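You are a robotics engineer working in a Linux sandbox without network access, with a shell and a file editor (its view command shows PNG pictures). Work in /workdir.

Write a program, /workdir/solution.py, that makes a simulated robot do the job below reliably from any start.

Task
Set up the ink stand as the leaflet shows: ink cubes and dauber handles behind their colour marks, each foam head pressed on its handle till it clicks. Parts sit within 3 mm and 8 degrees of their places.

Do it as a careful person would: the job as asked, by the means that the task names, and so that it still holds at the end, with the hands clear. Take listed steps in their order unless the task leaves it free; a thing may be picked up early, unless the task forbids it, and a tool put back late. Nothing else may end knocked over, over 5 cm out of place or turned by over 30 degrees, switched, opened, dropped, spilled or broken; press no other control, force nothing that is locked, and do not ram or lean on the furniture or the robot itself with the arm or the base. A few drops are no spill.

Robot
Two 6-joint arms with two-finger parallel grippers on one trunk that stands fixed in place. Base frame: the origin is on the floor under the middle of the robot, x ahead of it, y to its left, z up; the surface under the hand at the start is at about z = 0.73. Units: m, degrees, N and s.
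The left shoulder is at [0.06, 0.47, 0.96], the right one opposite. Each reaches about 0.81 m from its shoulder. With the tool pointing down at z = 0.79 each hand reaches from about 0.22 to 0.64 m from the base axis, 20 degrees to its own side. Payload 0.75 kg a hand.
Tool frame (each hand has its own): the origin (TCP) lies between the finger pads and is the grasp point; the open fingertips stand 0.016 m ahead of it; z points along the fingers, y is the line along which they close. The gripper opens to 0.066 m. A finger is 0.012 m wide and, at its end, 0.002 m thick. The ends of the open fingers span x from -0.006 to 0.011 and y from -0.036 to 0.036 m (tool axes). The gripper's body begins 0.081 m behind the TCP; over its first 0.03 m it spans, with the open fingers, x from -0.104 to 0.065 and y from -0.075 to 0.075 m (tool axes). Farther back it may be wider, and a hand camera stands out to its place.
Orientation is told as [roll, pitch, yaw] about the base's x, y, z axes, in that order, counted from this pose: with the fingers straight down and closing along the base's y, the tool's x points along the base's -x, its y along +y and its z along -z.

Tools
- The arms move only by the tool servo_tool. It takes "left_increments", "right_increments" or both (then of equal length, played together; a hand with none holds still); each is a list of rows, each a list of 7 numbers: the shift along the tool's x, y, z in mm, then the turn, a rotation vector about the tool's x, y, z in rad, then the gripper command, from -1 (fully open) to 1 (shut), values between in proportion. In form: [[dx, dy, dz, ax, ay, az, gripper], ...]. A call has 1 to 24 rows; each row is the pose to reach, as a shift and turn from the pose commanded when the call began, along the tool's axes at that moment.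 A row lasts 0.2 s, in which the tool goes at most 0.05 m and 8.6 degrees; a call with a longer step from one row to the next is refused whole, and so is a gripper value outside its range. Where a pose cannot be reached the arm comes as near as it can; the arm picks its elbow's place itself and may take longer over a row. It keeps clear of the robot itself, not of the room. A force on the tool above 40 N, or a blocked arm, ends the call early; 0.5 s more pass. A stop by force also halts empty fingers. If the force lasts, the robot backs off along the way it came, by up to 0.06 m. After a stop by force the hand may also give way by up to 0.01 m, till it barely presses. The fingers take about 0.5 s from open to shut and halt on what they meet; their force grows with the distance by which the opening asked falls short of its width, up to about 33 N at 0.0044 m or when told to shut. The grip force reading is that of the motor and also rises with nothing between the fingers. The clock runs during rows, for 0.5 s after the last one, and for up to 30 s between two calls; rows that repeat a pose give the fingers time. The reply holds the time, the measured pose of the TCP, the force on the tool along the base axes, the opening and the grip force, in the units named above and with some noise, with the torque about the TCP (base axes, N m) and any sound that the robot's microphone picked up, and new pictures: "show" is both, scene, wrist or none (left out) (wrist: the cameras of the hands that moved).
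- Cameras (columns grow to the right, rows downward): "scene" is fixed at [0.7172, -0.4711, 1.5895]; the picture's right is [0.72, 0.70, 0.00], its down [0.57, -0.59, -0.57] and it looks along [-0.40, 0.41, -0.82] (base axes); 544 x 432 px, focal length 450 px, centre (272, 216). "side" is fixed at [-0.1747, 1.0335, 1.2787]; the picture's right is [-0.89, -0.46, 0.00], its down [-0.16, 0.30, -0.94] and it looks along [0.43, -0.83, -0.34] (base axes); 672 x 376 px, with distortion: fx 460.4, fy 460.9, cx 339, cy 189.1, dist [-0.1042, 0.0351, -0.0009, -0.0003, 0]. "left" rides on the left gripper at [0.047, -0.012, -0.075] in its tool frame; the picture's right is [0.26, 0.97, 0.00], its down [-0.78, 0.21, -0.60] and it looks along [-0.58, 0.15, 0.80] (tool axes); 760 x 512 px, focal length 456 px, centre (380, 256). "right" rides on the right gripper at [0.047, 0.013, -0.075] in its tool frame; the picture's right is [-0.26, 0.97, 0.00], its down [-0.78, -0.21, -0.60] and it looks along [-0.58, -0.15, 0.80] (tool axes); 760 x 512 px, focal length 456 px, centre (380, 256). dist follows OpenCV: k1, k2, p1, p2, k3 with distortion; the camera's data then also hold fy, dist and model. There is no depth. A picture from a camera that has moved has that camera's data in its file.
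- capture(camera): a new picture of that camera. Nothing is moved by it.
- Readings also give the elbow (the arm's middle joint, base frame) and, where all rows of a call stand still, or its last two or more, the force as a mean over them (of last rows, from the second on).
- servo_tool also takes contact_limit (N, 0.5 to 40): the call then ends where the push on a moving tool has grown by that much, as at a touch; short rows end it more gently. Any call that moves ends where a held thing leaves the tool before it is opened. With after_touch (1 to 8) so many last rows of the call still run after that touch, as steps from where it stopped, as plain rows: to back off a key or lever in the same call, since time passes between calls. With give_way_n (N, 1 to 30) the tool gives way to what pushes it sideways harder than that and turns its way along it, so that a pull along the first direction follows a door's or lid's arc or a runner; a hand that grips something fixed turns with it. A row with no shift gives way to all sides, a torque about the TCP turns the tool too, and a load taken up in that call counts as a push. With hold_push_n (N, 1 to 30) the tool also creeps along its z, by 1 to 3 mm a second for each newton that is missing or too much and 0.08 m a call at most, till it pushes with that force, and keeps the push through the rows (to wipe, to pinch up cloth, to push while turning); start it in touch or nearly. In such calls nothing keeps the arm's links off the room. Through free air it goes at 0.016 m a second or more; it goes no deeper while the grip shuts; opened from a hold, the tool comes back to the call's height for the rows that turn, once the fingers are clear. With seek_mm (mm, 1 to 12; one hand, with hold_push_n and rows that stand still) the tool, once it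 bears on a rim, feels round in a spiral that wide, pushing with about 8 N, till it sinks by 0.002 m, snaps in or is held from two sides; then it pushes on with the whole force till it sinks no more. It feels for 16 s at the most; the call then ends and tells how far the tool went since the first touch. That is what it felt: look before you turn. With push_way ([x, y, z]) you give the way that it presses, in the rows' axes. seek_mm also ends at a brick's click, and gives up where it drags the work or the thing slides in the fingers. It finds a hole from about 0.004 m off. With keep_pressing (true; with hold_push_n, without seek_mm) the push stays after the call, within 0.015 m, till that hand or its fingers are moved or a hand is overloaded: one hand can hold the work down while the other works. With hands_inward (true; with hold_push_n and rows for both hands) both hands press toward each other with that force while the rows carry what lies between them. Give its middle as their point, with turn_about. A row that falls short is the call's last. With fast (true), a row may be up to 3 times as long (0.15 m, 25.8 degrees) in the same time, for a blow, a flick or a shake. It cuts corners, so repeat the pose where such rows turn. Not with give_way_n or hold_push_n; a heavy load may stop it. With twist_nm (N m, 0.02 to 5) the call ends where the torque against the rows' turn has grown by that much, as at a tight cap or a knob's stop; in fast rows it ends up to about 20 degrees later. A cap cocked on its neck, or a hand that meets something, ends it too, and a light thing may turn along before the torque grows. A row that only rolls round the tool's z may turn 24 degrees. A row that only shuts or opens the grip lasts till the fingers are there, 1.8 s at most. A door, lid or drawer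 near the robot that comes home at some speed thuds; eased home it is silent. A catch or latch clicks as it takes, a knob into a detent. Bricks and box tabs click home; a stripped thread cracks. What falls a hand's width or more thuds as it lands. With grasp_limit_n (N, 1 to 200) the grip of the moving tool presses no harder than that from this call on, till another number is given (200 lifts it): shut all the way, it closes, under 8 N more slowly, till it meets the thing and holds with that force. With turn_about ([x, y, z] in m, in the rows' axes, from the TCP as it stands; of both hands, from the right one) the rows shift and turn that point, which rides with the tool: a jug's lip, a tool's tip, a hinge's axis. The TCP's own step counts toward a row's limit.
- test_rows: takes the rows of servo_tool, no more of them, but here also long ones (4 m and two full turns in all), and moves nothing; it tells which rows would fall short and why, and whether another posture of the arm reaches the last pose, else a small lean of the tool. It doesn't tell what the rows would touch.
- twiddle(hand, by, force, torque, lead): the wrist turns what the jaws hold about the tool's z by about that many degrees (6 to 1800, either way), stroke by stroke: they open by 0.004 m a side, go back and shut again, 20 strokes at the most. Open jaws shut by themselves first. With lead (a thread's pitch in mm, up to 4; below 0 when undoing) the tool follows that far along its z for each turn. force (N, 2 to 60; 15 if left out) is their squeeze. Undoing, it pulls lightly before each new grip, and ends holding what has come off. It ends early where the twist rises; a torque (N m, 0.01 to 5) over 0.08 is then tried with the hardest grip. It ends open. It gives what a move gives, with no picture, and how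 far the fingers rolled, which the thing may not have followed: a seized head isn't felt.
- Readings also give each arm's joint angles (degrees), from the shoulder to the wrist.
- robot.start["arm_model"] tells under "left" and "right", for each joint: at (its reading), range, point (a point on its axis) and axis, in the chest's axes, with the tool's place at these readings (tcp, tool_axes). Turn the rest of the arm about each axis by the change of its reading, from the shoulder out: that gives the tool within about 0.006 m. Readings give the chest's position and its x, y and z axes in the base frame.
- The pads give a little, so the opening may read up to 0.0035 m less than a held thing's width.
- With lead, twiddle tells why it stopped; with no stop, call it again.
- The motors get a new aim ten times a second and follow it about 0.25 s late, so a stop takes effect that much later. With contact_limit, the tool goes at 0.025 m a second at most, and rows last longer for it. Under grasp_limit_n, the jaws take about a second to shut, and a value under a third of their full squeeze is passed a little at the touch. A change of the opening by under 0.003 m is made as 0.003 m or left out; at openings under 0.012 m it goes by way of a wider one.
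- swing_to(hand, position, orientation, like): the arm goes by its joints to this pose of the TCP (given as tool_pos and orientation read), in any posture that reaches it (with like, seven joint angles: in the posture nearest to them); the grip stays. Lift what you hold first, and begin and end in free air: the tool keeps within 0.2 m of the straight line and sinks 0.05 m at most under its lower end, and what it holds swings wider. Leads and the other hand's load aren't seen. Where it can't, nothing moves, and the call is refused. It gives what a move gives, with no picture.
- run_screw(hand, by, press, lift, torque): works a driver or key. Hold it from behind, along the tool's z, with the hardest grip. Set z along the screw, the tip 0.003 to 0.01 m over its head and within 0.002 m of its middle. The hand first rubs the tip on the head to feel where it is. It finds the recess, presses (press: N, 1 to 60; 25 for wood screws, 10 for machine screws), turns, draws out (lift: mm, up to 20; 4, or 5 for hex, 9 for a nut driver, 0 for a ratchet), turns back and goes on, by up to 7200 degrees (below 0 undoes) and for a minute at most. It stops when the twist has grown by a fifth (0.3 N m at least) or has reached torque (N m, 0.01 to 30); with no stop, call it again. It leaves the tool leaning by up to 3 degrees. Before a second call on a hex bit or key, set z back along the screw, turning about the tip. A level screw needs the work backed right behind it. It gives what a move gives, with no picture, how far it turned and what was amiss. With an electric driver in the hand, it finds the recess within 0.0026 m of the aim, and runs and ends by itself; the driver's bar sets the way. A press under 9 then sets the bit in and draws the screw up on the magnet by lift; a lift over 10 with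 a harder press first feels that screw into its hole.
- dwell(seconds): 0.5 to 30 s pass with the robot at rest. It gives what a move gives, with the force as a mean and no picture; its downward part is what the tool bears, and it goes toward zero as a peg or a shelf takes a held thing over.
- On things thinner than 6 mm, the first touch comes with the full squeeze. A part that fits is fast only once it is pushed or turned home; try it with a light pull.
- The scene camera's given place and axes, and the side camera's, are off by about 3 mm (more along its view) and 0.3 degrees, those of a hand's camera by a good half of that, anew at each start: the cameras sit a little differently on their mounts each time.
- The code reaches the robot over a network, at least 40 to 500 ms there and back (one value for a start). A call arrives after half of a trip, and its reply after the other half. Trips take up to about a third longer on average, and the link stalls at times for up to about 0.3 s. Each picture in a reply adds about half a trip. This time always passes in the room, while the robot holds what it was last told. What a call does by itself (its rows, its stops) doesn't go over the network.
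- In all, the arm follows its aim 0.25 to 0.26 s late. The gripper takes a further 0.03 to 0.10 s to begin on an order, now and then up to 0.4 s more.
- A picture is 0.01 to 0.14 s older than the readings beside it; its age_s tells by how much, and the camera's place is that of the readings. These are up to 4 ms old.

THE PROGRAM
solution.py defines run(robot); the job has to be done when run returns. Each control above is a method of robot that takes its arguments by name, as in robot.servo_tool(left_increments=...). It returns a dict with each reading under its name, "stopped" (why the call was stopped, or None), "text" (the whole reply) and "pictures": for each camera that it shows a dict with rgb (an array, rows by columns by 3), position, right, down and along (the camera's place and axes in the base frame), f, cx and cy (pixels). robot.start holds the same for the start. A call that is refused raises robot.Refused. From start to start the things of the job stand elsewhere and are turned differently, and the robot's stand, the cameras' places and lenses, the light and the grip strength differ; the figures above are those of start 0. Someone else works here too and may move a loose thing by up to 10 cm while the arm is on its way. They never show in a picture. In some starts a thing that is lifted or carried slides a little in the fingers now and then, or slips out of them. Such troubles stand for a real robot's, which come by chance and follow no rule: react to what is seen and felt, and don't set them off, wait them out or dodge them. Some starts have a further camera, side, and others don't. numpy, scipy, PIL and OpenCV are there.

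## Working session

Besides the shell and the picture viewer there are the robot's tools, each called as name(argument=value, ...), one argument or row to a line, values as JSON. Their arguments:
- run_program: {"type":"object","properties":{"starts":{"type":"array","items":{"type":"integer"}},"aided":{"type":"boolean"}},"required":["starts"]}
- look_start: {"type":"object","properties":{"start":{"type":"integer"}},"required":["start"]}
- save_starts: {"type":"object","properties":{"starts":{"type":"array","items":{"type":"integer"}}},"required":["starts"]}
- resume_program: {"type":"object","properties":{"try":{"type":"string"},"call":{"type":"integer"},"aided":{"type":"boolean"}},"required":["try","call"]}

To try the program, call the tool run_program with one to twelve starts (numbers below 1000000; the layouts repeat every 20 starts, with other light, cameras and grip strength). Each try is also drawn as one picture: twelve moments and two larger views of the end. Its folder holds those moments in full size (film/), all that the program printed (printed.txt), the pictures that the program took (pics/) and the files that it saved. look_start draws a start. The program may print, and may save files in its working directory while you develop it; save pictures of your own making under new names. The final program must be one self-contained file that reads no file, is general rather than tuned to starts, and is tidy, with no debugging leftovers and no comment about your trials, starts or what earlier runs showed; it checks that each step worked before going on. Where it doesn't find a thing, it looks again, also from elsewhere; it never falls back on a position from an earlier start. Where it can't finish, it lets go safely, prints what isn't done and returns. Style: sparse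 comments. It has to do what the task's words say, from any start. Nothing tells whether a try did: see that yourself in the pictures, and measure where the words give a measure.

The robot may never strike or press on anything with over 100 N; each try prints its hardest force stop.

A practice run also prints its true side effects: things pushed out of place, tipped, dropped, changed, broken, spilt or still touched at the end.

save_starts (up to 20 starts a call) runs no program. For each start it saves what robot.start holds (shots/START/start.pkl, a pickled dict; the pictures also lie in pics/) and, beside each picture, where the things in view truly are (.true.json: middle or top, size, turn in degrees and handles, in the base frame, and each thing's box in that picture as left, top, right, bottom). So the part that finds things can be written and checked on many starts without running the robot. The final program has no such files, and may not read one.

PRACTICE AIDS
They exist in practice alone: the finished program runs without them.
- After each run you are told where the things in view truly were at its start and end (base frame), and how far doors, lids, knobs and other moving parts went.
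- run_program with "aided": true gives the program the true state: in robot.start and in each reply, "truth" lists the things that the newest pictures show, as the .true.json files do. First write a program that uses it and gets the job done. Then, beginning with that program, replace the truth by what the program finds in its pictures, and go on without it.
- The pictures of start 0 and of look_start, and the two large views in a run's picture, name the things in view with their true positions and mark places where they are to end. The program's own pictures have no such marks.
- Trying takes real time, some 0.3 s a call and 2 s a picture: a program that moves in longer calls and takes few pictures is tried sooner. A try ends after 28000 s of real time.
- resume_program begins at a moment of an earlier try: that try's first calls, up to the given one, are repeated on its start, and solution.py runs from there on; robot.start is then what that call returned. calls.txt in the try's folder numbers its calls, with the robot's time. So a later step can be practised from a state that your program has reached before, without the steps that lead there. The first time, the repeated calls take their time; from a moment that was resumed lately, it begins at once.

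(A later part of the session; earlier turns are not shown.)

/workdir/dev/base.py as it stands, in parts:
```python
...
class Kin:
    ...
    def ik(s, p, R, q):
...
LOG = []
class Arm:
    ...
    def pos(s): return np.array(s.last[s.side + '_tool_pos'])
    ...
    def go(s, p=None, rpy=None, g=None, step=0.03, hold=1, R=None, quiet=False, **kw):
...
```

View /workdir/v/a.png

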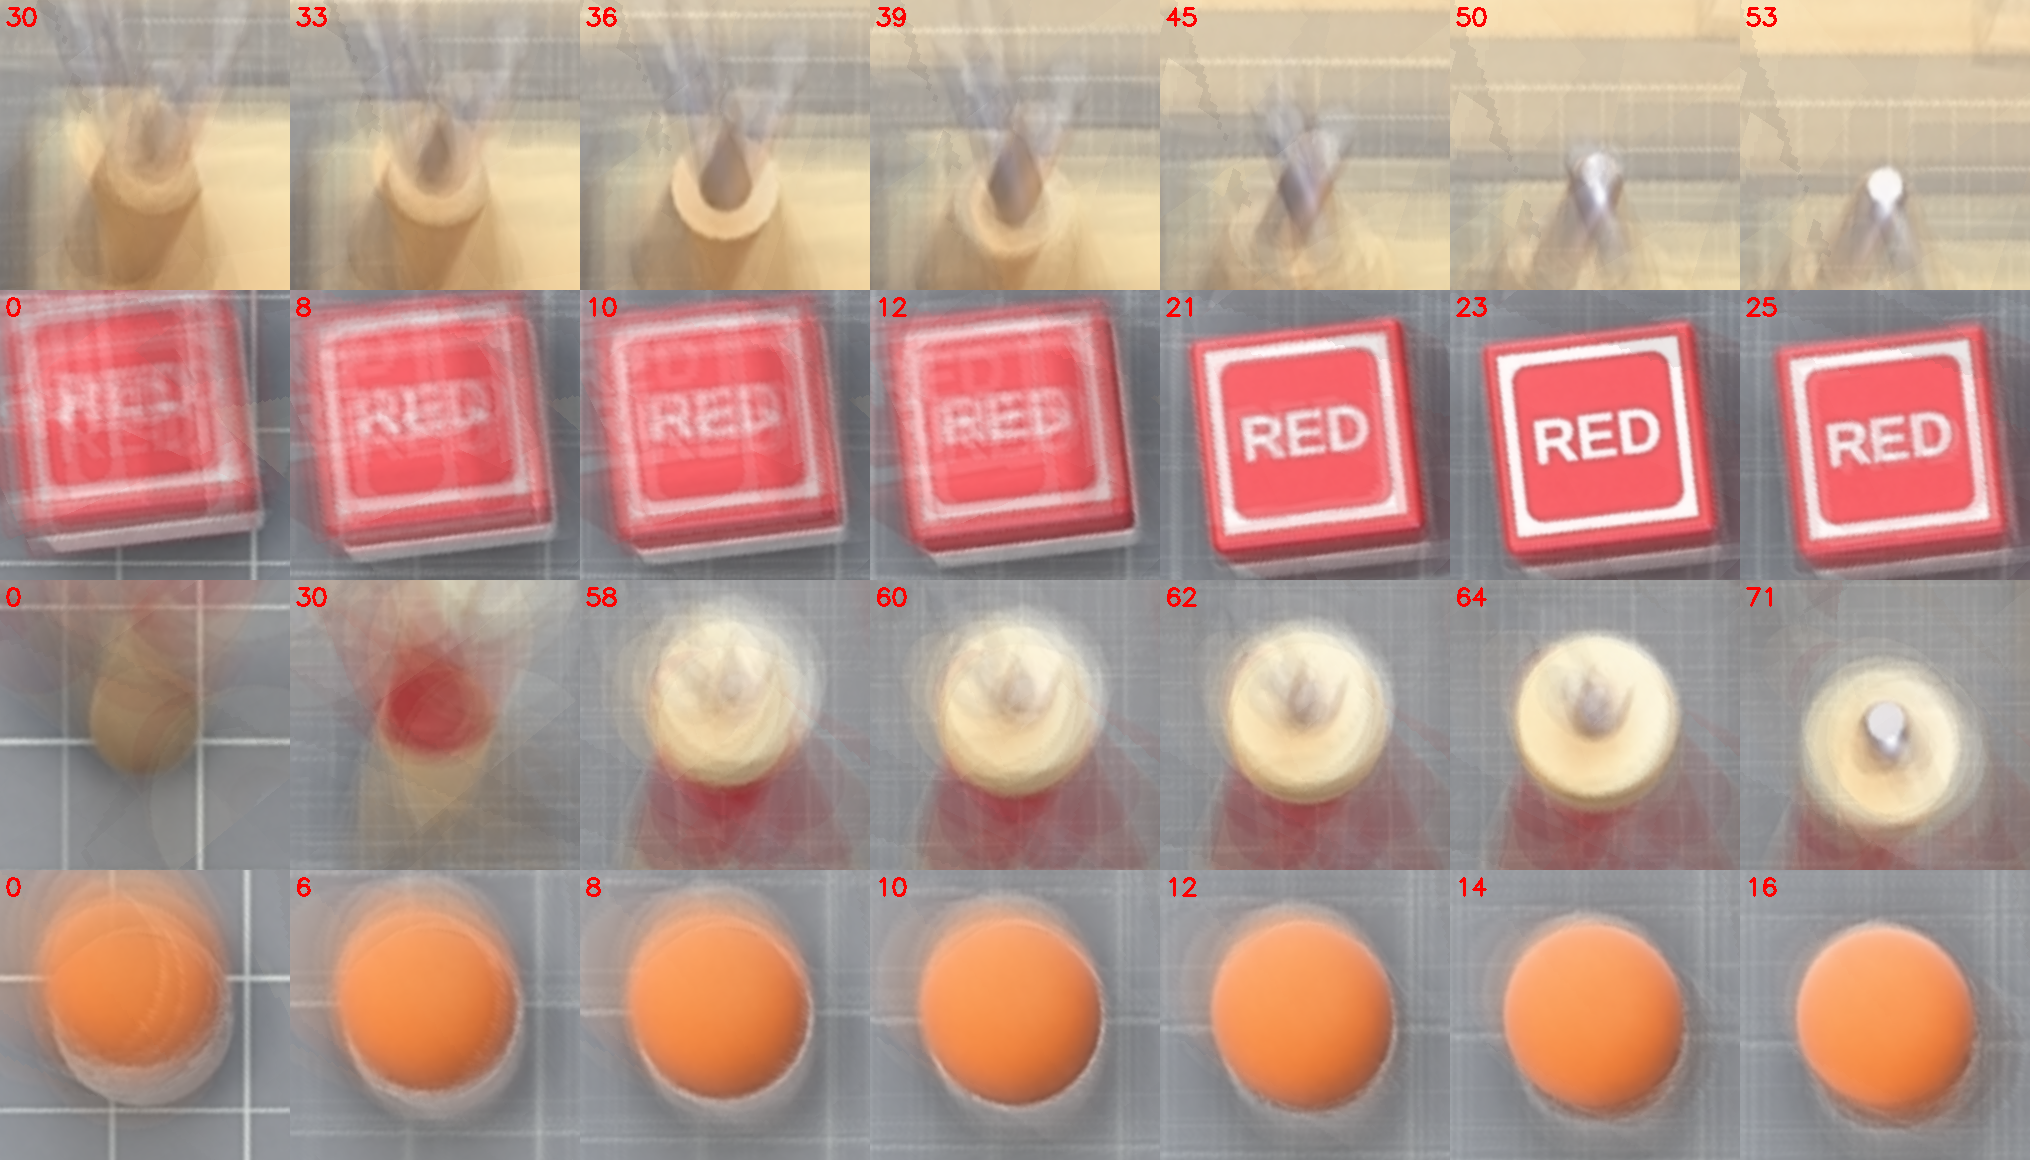

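View /workdir/v/b.png

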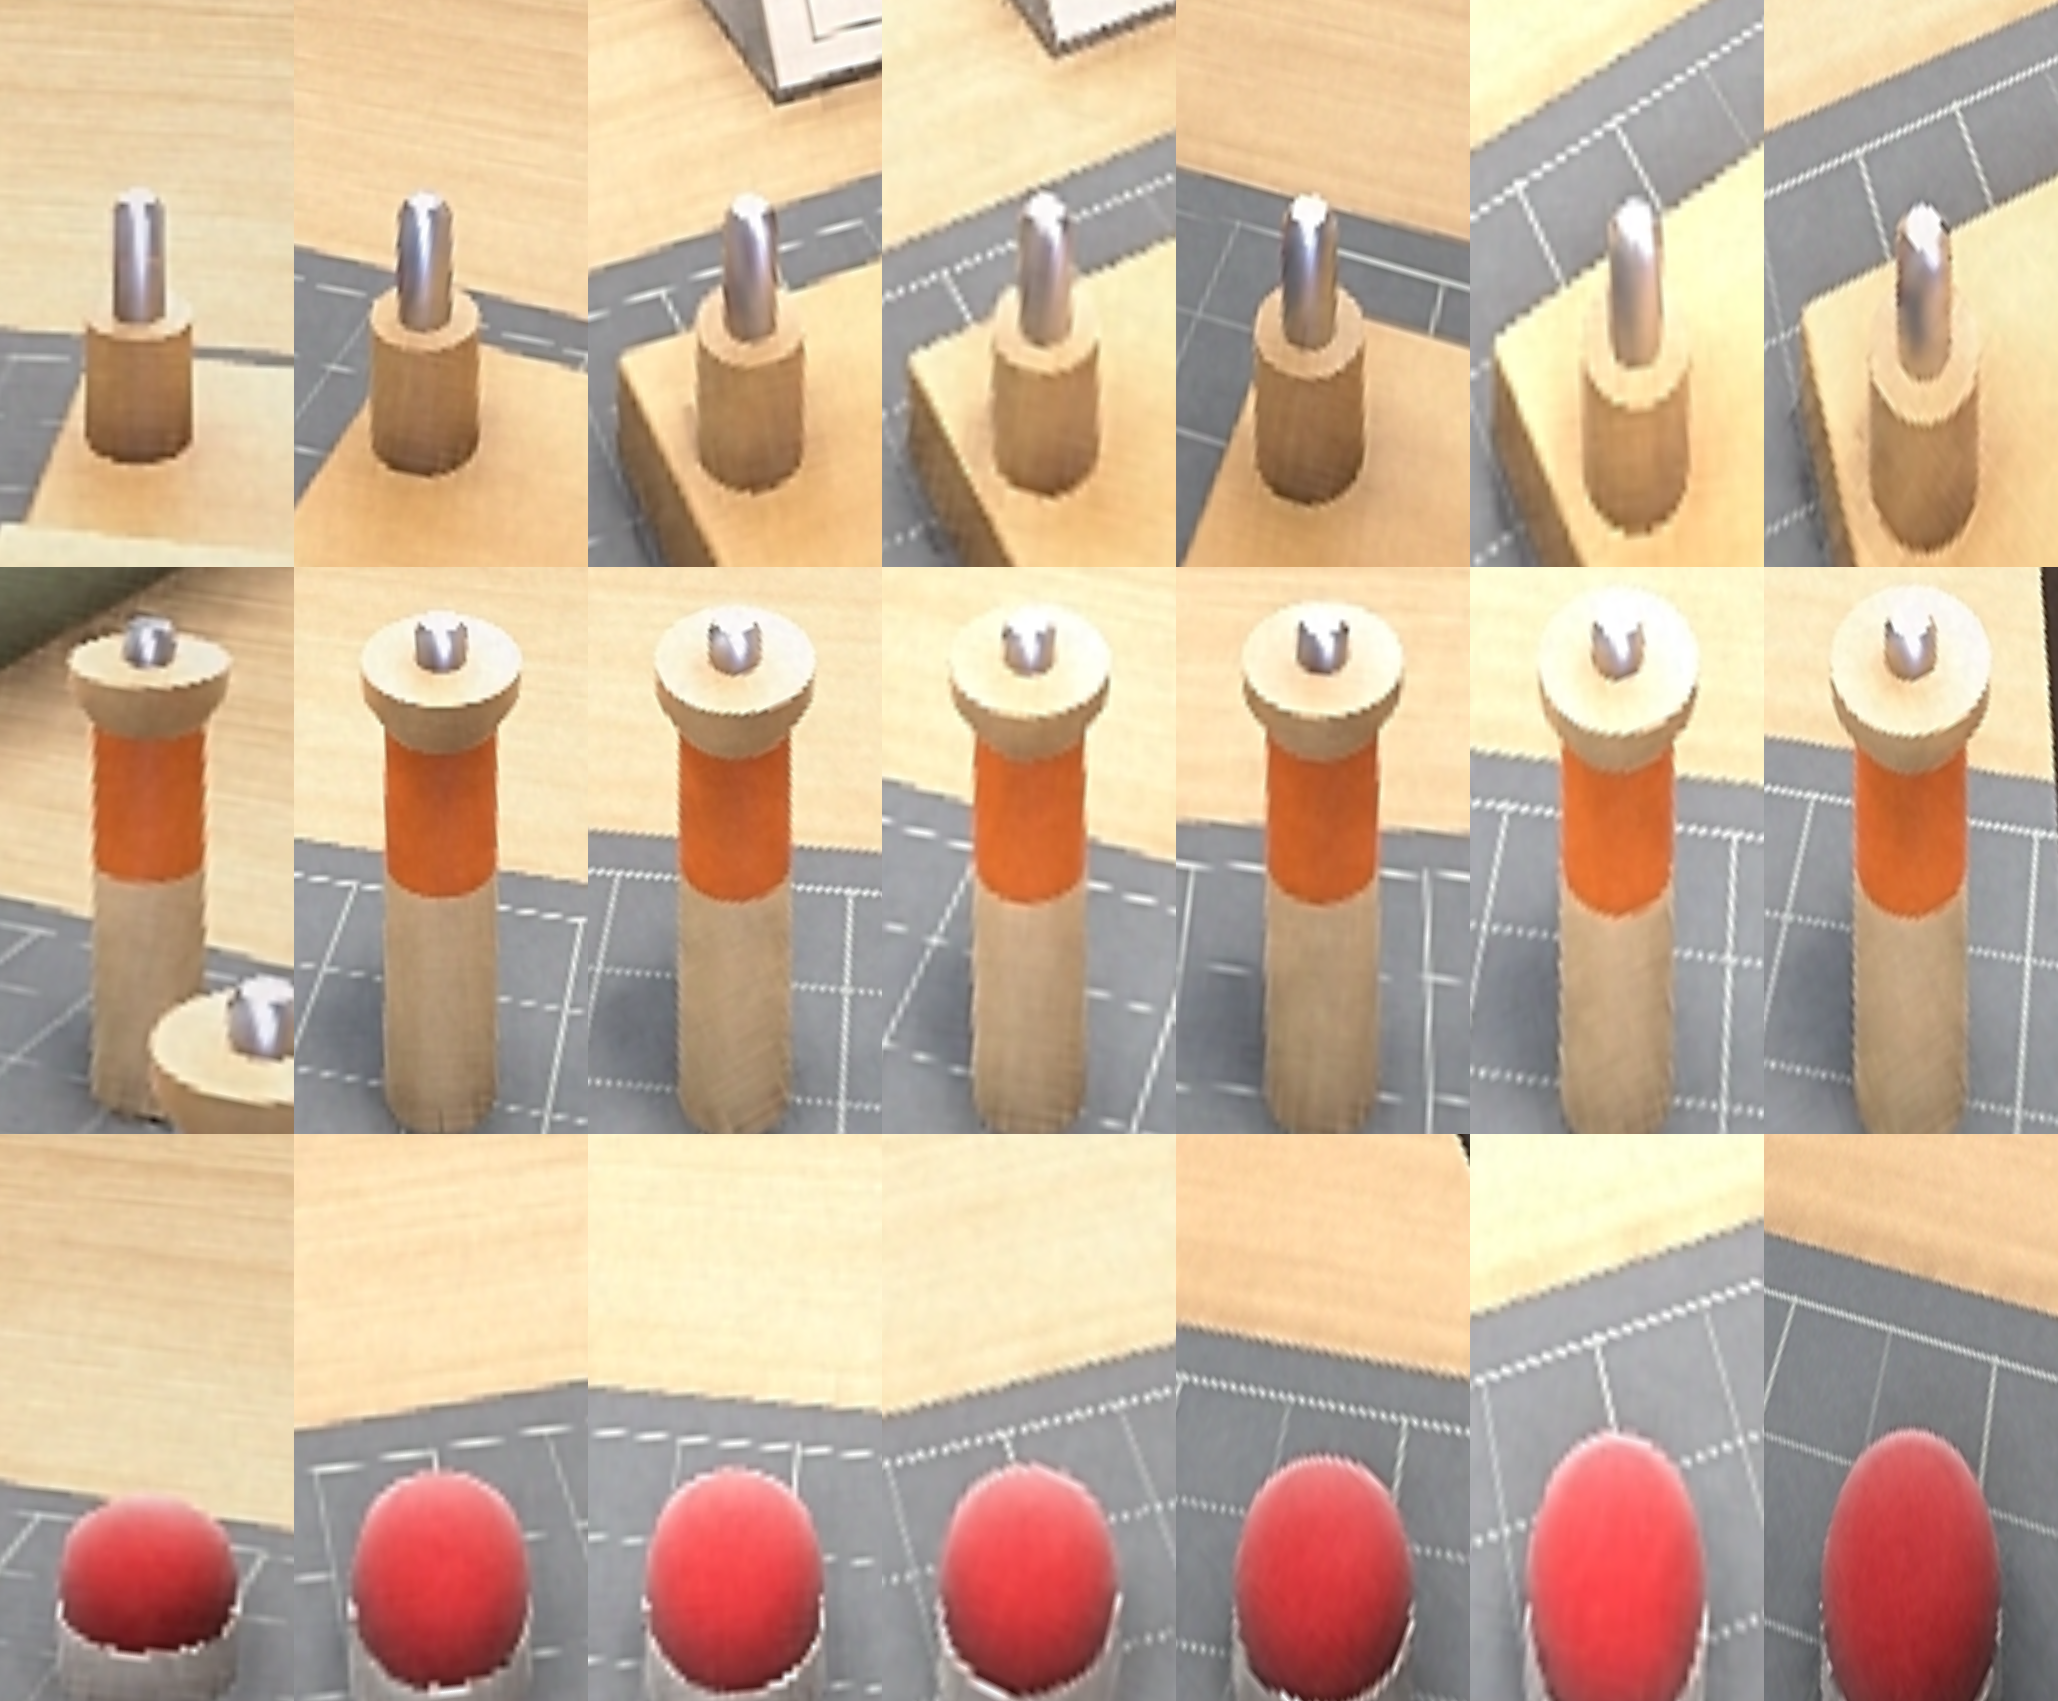

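```bash
cd /workdir; cat dev/base.py > solution.py; cat >> solution.py <<'EOF'
def run(robot):
    LOG.append(robot.start)
    L, R = Arm(robot, 'left'), Arm(robot, 'right')
    def show(tag, A):
        q = A.kin.ik(A.cp, A.cR, A.q())[0]
        print(tag, A.last['clock'], np.round((A.pos() - A.cp) * 1e3, 1), np.round(np.degrees(A.q() - q), 2), A.last[A.side + '_joint angles'], A.last[A.side + '_ft_force'], A.last[A.side + '_torque'])
    R.go([0.30, -0.30, 1.0], [0, 0, 0])
    L.go([0.42, 0.15, 0.88], [0, 0, 0]); show('arrive', L)
    for k in range(8):
        L.last = robot.dwell(seconds=0.5 if k < 6 else 3); show('dwell', L)
    for k in range(6):
        L.go(quiet=True, hold=0); show('zero', L)
    for k in range(4):
        L.go(quiet=True, hold=8); show('zero8', L)
    for ax in range(3):
        for d in [1] * 8 + [-1] * 12:
            L.go(L.cp + np.eye(3)[ax] * d * 0.0007, quiet=True, hold=0); show(f'ax{ax} {np.round(L.cp*1e3,1)}', L)
    # views of the gripper
    for A, B, sg in ((L, R, 1), (R, L, -1)):
        for p, o in (([0.36, 0.2, 0.98], [0, 20, 0]), ([0.42, 0.12, 0.9], [0, 0, -30]), ([0.40, 0.22, 0.9], [8, 10, 30]), ([0.40, 0.18, 0.92], [-8, -10, -60])):
            A.go(np.array(p) * [1, sg, 1], np.array(o) * [sg, 1, sg], show='wrist', hold=3)
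        A.go([0.36, 0.25 * sg, 0.95], [0, 0, 0])
    L.go([0.40, 0.10, 0.92], [0, 0, 0])
    R.go([0.40, -0.12, 0.98], [0, -30, 70]); R.go([0.40, -0.08, 0.97], [0, -60, 85], show='wrist', hold=3)
    for yaw, g in ((0, -1), (-45, -1), (-90, -1), (-90, 0), (-90, 1), (0, 1), (80, -1)):
        L.go(rpy=[0, 0, yaw], g=g, hold=4, show='wrist'); R.go(show='wrist')
    pickle.dump(LOG, open('log.pkl', 'wb'))
EOF
```

```text
(no output)
```

run_program(
  starts=[2],
)

```text
start 2: the program ran to its end; ended at 141 s after 107 calls; force stops 0; side effects: none; picture: runs/005_start2/film.png
truly, at the start (base frame, m): ink stand base middle [0.425, -0.028, 0.765], turned -90.0 degrees; dauber rail middle [0.29, -0.028, 0.745], turned -90.0 degrees; ink cube middle [0.274, 0.248, 0.75], turned -83.0 degrees; dauber handle middle [0.378, 0.18, 0.775], turned -90.0 degrees; ink cube middle [0.47, 0.311, 0.75], turned -83.0 degrees; dauber handle middle [0.475, 0.248, 0.775], turned -90.0 degrees; ink cube middle [0.284, 0.313, 0.75], turned -95.0 degrees; dauber handle middle [0.288, 0.18, 0.775], turned -90.0 degrees; ink cube middle [0.374, -0.306, 0.75], turned -82.0 degrees; dauber handle middle [0.467, -0.37, 0.775], turned -90.0 degrees; ink cube middle [0.477, -0.303, 0.75], turned -103.0 degrees; dauber handle middle [0.281, -0.3, 0.775], turned -90.0 degrees; ink cube middle [0.283, -0.367, 0.75], turned -95.0 degrees; dauber handle middle [0.374, -0.367, 0.775], turned -90.0 degrees; foam head middle [0.476, 0.179, 0.751], turned -90.0 degrees; foam head middle [0.369, 0.247, 0.751], turned -90.0 degrees
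truly, at the end (base frame, m): ink stand base middle [0.425, -0.028, 0.765], turned -90.0 degrees; dauber rail middle [0.29, -0.028, 0.745], turned -90.0 degrees; ink cube middle [0.274, 0.248, 0.75], turned -83.0 degrees; dauber handle middle [0.378, 0.18, 0.775], turned -90.0 degrees; ink cube middle [0.47, 0.311, 0.75], turned -83.0 degrees; dauber handle middle [0.475, 0.248, 0.775], turned -90.0 degrees; ink cube middle [0.284, 0.313, 0.75], turned -95.0 degrees; dauber handle middle [0.288, 0.18, 0.775], turned -90.0 degrees; ink cube middle [0.374, -0.306, 0.75], turned -82.0 degrees; dauber handle middle [0.467, -0.37, 0.775], turned -90.0 degrees; ink cube middle [0.477, -0.303, 0.75], turned -103.0 degrees; dauber handle middle [0.281, -0.3, 0.775], turned -90.0 degrees; ink cube middle [0.283, -0.367, 0.75], turned -95.0 degrees; dauber handle middle [0.374, -0.367, 0.775], turned -90.0 degrees; foam head middle [0.476, 0.179, 0.751], turned -90.0 degrees; foam head middle [0.369, 0.247, 0.751], turned -90.0 degrees
, -8.4, 60.0] F [10.8, 8.5, -2.6] w 0.066 0.1 t 104.5 None
right cmd [ 0.36 -0.25  0.95] [0. 0. 0.] got [0.361, -0.25, 0.9464] [-0.6, 0.8, 0.4] F [10.4, 7.4, -1.3] w 0.066 0.0 t 107.3 None
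left cmd [0.4  0.1  0.92] [0. 0. 0.] got [0.396, 0.1017, 0.9209] [0.6, 0.7, -0.4] F [-10.5, 13.1, -3.0] w 0.066 0.0 t 109.3 None
right cmd [ 0.4  -0.12  0.98] [  0. -30.  70.] got [0.3951, -0.1227, 0.978] [0.7, -28.8, 70.1] F [-10.6, -7.9, -2.5] w 0.066 0.1 t 112.2 None
right cmd [ 0.4  -0.08  0.97] [  0. -60.  85.] got [0.3988, -0.0792, 0.9727] [-0.2, -59.7, 85.6] F [2.0, 1.8, 3.4] w 0.066 0.1 t 114.4 None
left cmd [0.4  0.1  0.92] [0. 0. 0.] got [0.3968, 0.1011, 0.9214] [0.6, 0.6, -0.4] F [-7.5, 8.3, -0.2] w 0.066 0.1 t 116.0 None
right cmd [ 0.4  -0.08  0.97] [  0. -60.  85.] got [0.3987, -0.0796, 0.9719] [0.0, -59.7, 85.4] F [1.1, 1.2, 3.9] w 0.066 0.0 t 117.1 None
left cmd [0.4  0.1  0.92] [  0.   0. -45.] got [0.3977, 0.1012, 0.9201] [0.2, 1.0, -45.1] F [-7.2, 7.3, -0.8] w 0.066 0.1 t 119.9 None
right cmd [ 0.4  -0.08  0.97] [  0. -60.  85.] got [0.3981, -0.0799, 0.971] [0.2, -59.6, 85.2] F [0.0, 0.6, 2.8] w 0.066 0.0 t 120.9 None
left cmd [0.4  0.1  0.92] [  0.   0. -90.] got [0.3979, 0.1008, 0.9202] [-0.7, 0.7, -90.0] F [-8.6, 10.0, -1.9] w 0.066 0.0 t 123.7 None
right cmd [ 0.4  -0.08  0.97] [  0. -60.  85.] got [0.398, -0.0802, 0.9705] [0.4, -59.5, 85.0] F [-1.5, 0.1, 3.2] w 0.066 0.0 t 124.8 None
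left cmd [0.4  0.1  0.92] [  0.   0. -90.] got [0.3986, 0.101, 0.9201] [-0.5, 0.8, -90.0] F [-4.8, 4.7, -0.3] w 0.033 0.0 t 126.6 None
right cmd [ 0.4  -0.08  0.97] [  0. -60.  85.] got [0.398, -0.0799, 0.9698] [0.5, -59.5, 84.9] F [-0.1, 0.0, 2.1] w 0.066 0.0 t 127.6 None
left cmd [0.4  0.1  0.92] [  0.   0. -90.] got [0.3983, 0.1008, 0.9202] [-0.6, 0.8, -90.0] F [-8.2, 8.4, -1.6] w 0.0 25.1 t 129.4 None
right cmd [ 0.4  -0.08  0.97] [  0. -60.  85.] got [0.3979, -0.08, 0.9695] [0.6, -59.5, 84.8] F [-0.2, -0.4, 2.6] w 0.066 0.0 t 130.5 None
left cmd [0.4  0.1  0.92] [0. 0. 0.] got [0.3991, 0.1004, 0.92] [0.7, 0.5, -0.4] F [-0.4, 0.0, -0.3] w 0.0 25.8 t 134.7 None
right cmd [ 0.4  -0.08  0.97] [  0. -60.  85.] got [0.3977, -0.0806, 0.9689] [0.7, -59.5, 84.7] F [-0.3, 0.6, 1.9] w 0.066 0.0 t 135.7 None
left cmd [0.4  0.1  0.92] [ 0.  0. 80.] got [0.399, 0.1009, 0.9197] [0.7, -0.8, 79.5] F [0.1, -0.9, 1.6] w 0.0658 0.1 t 139.5 None
right cmd [ 0.4  -0.08  0.97] [  0. -60.  85.] got [0.3977, -0.0807, 0.9685] [0.8, -59.4, 84.6] F [0.6, -0.4, 2.5] w 0.066 0.0 t 140.6 None
```

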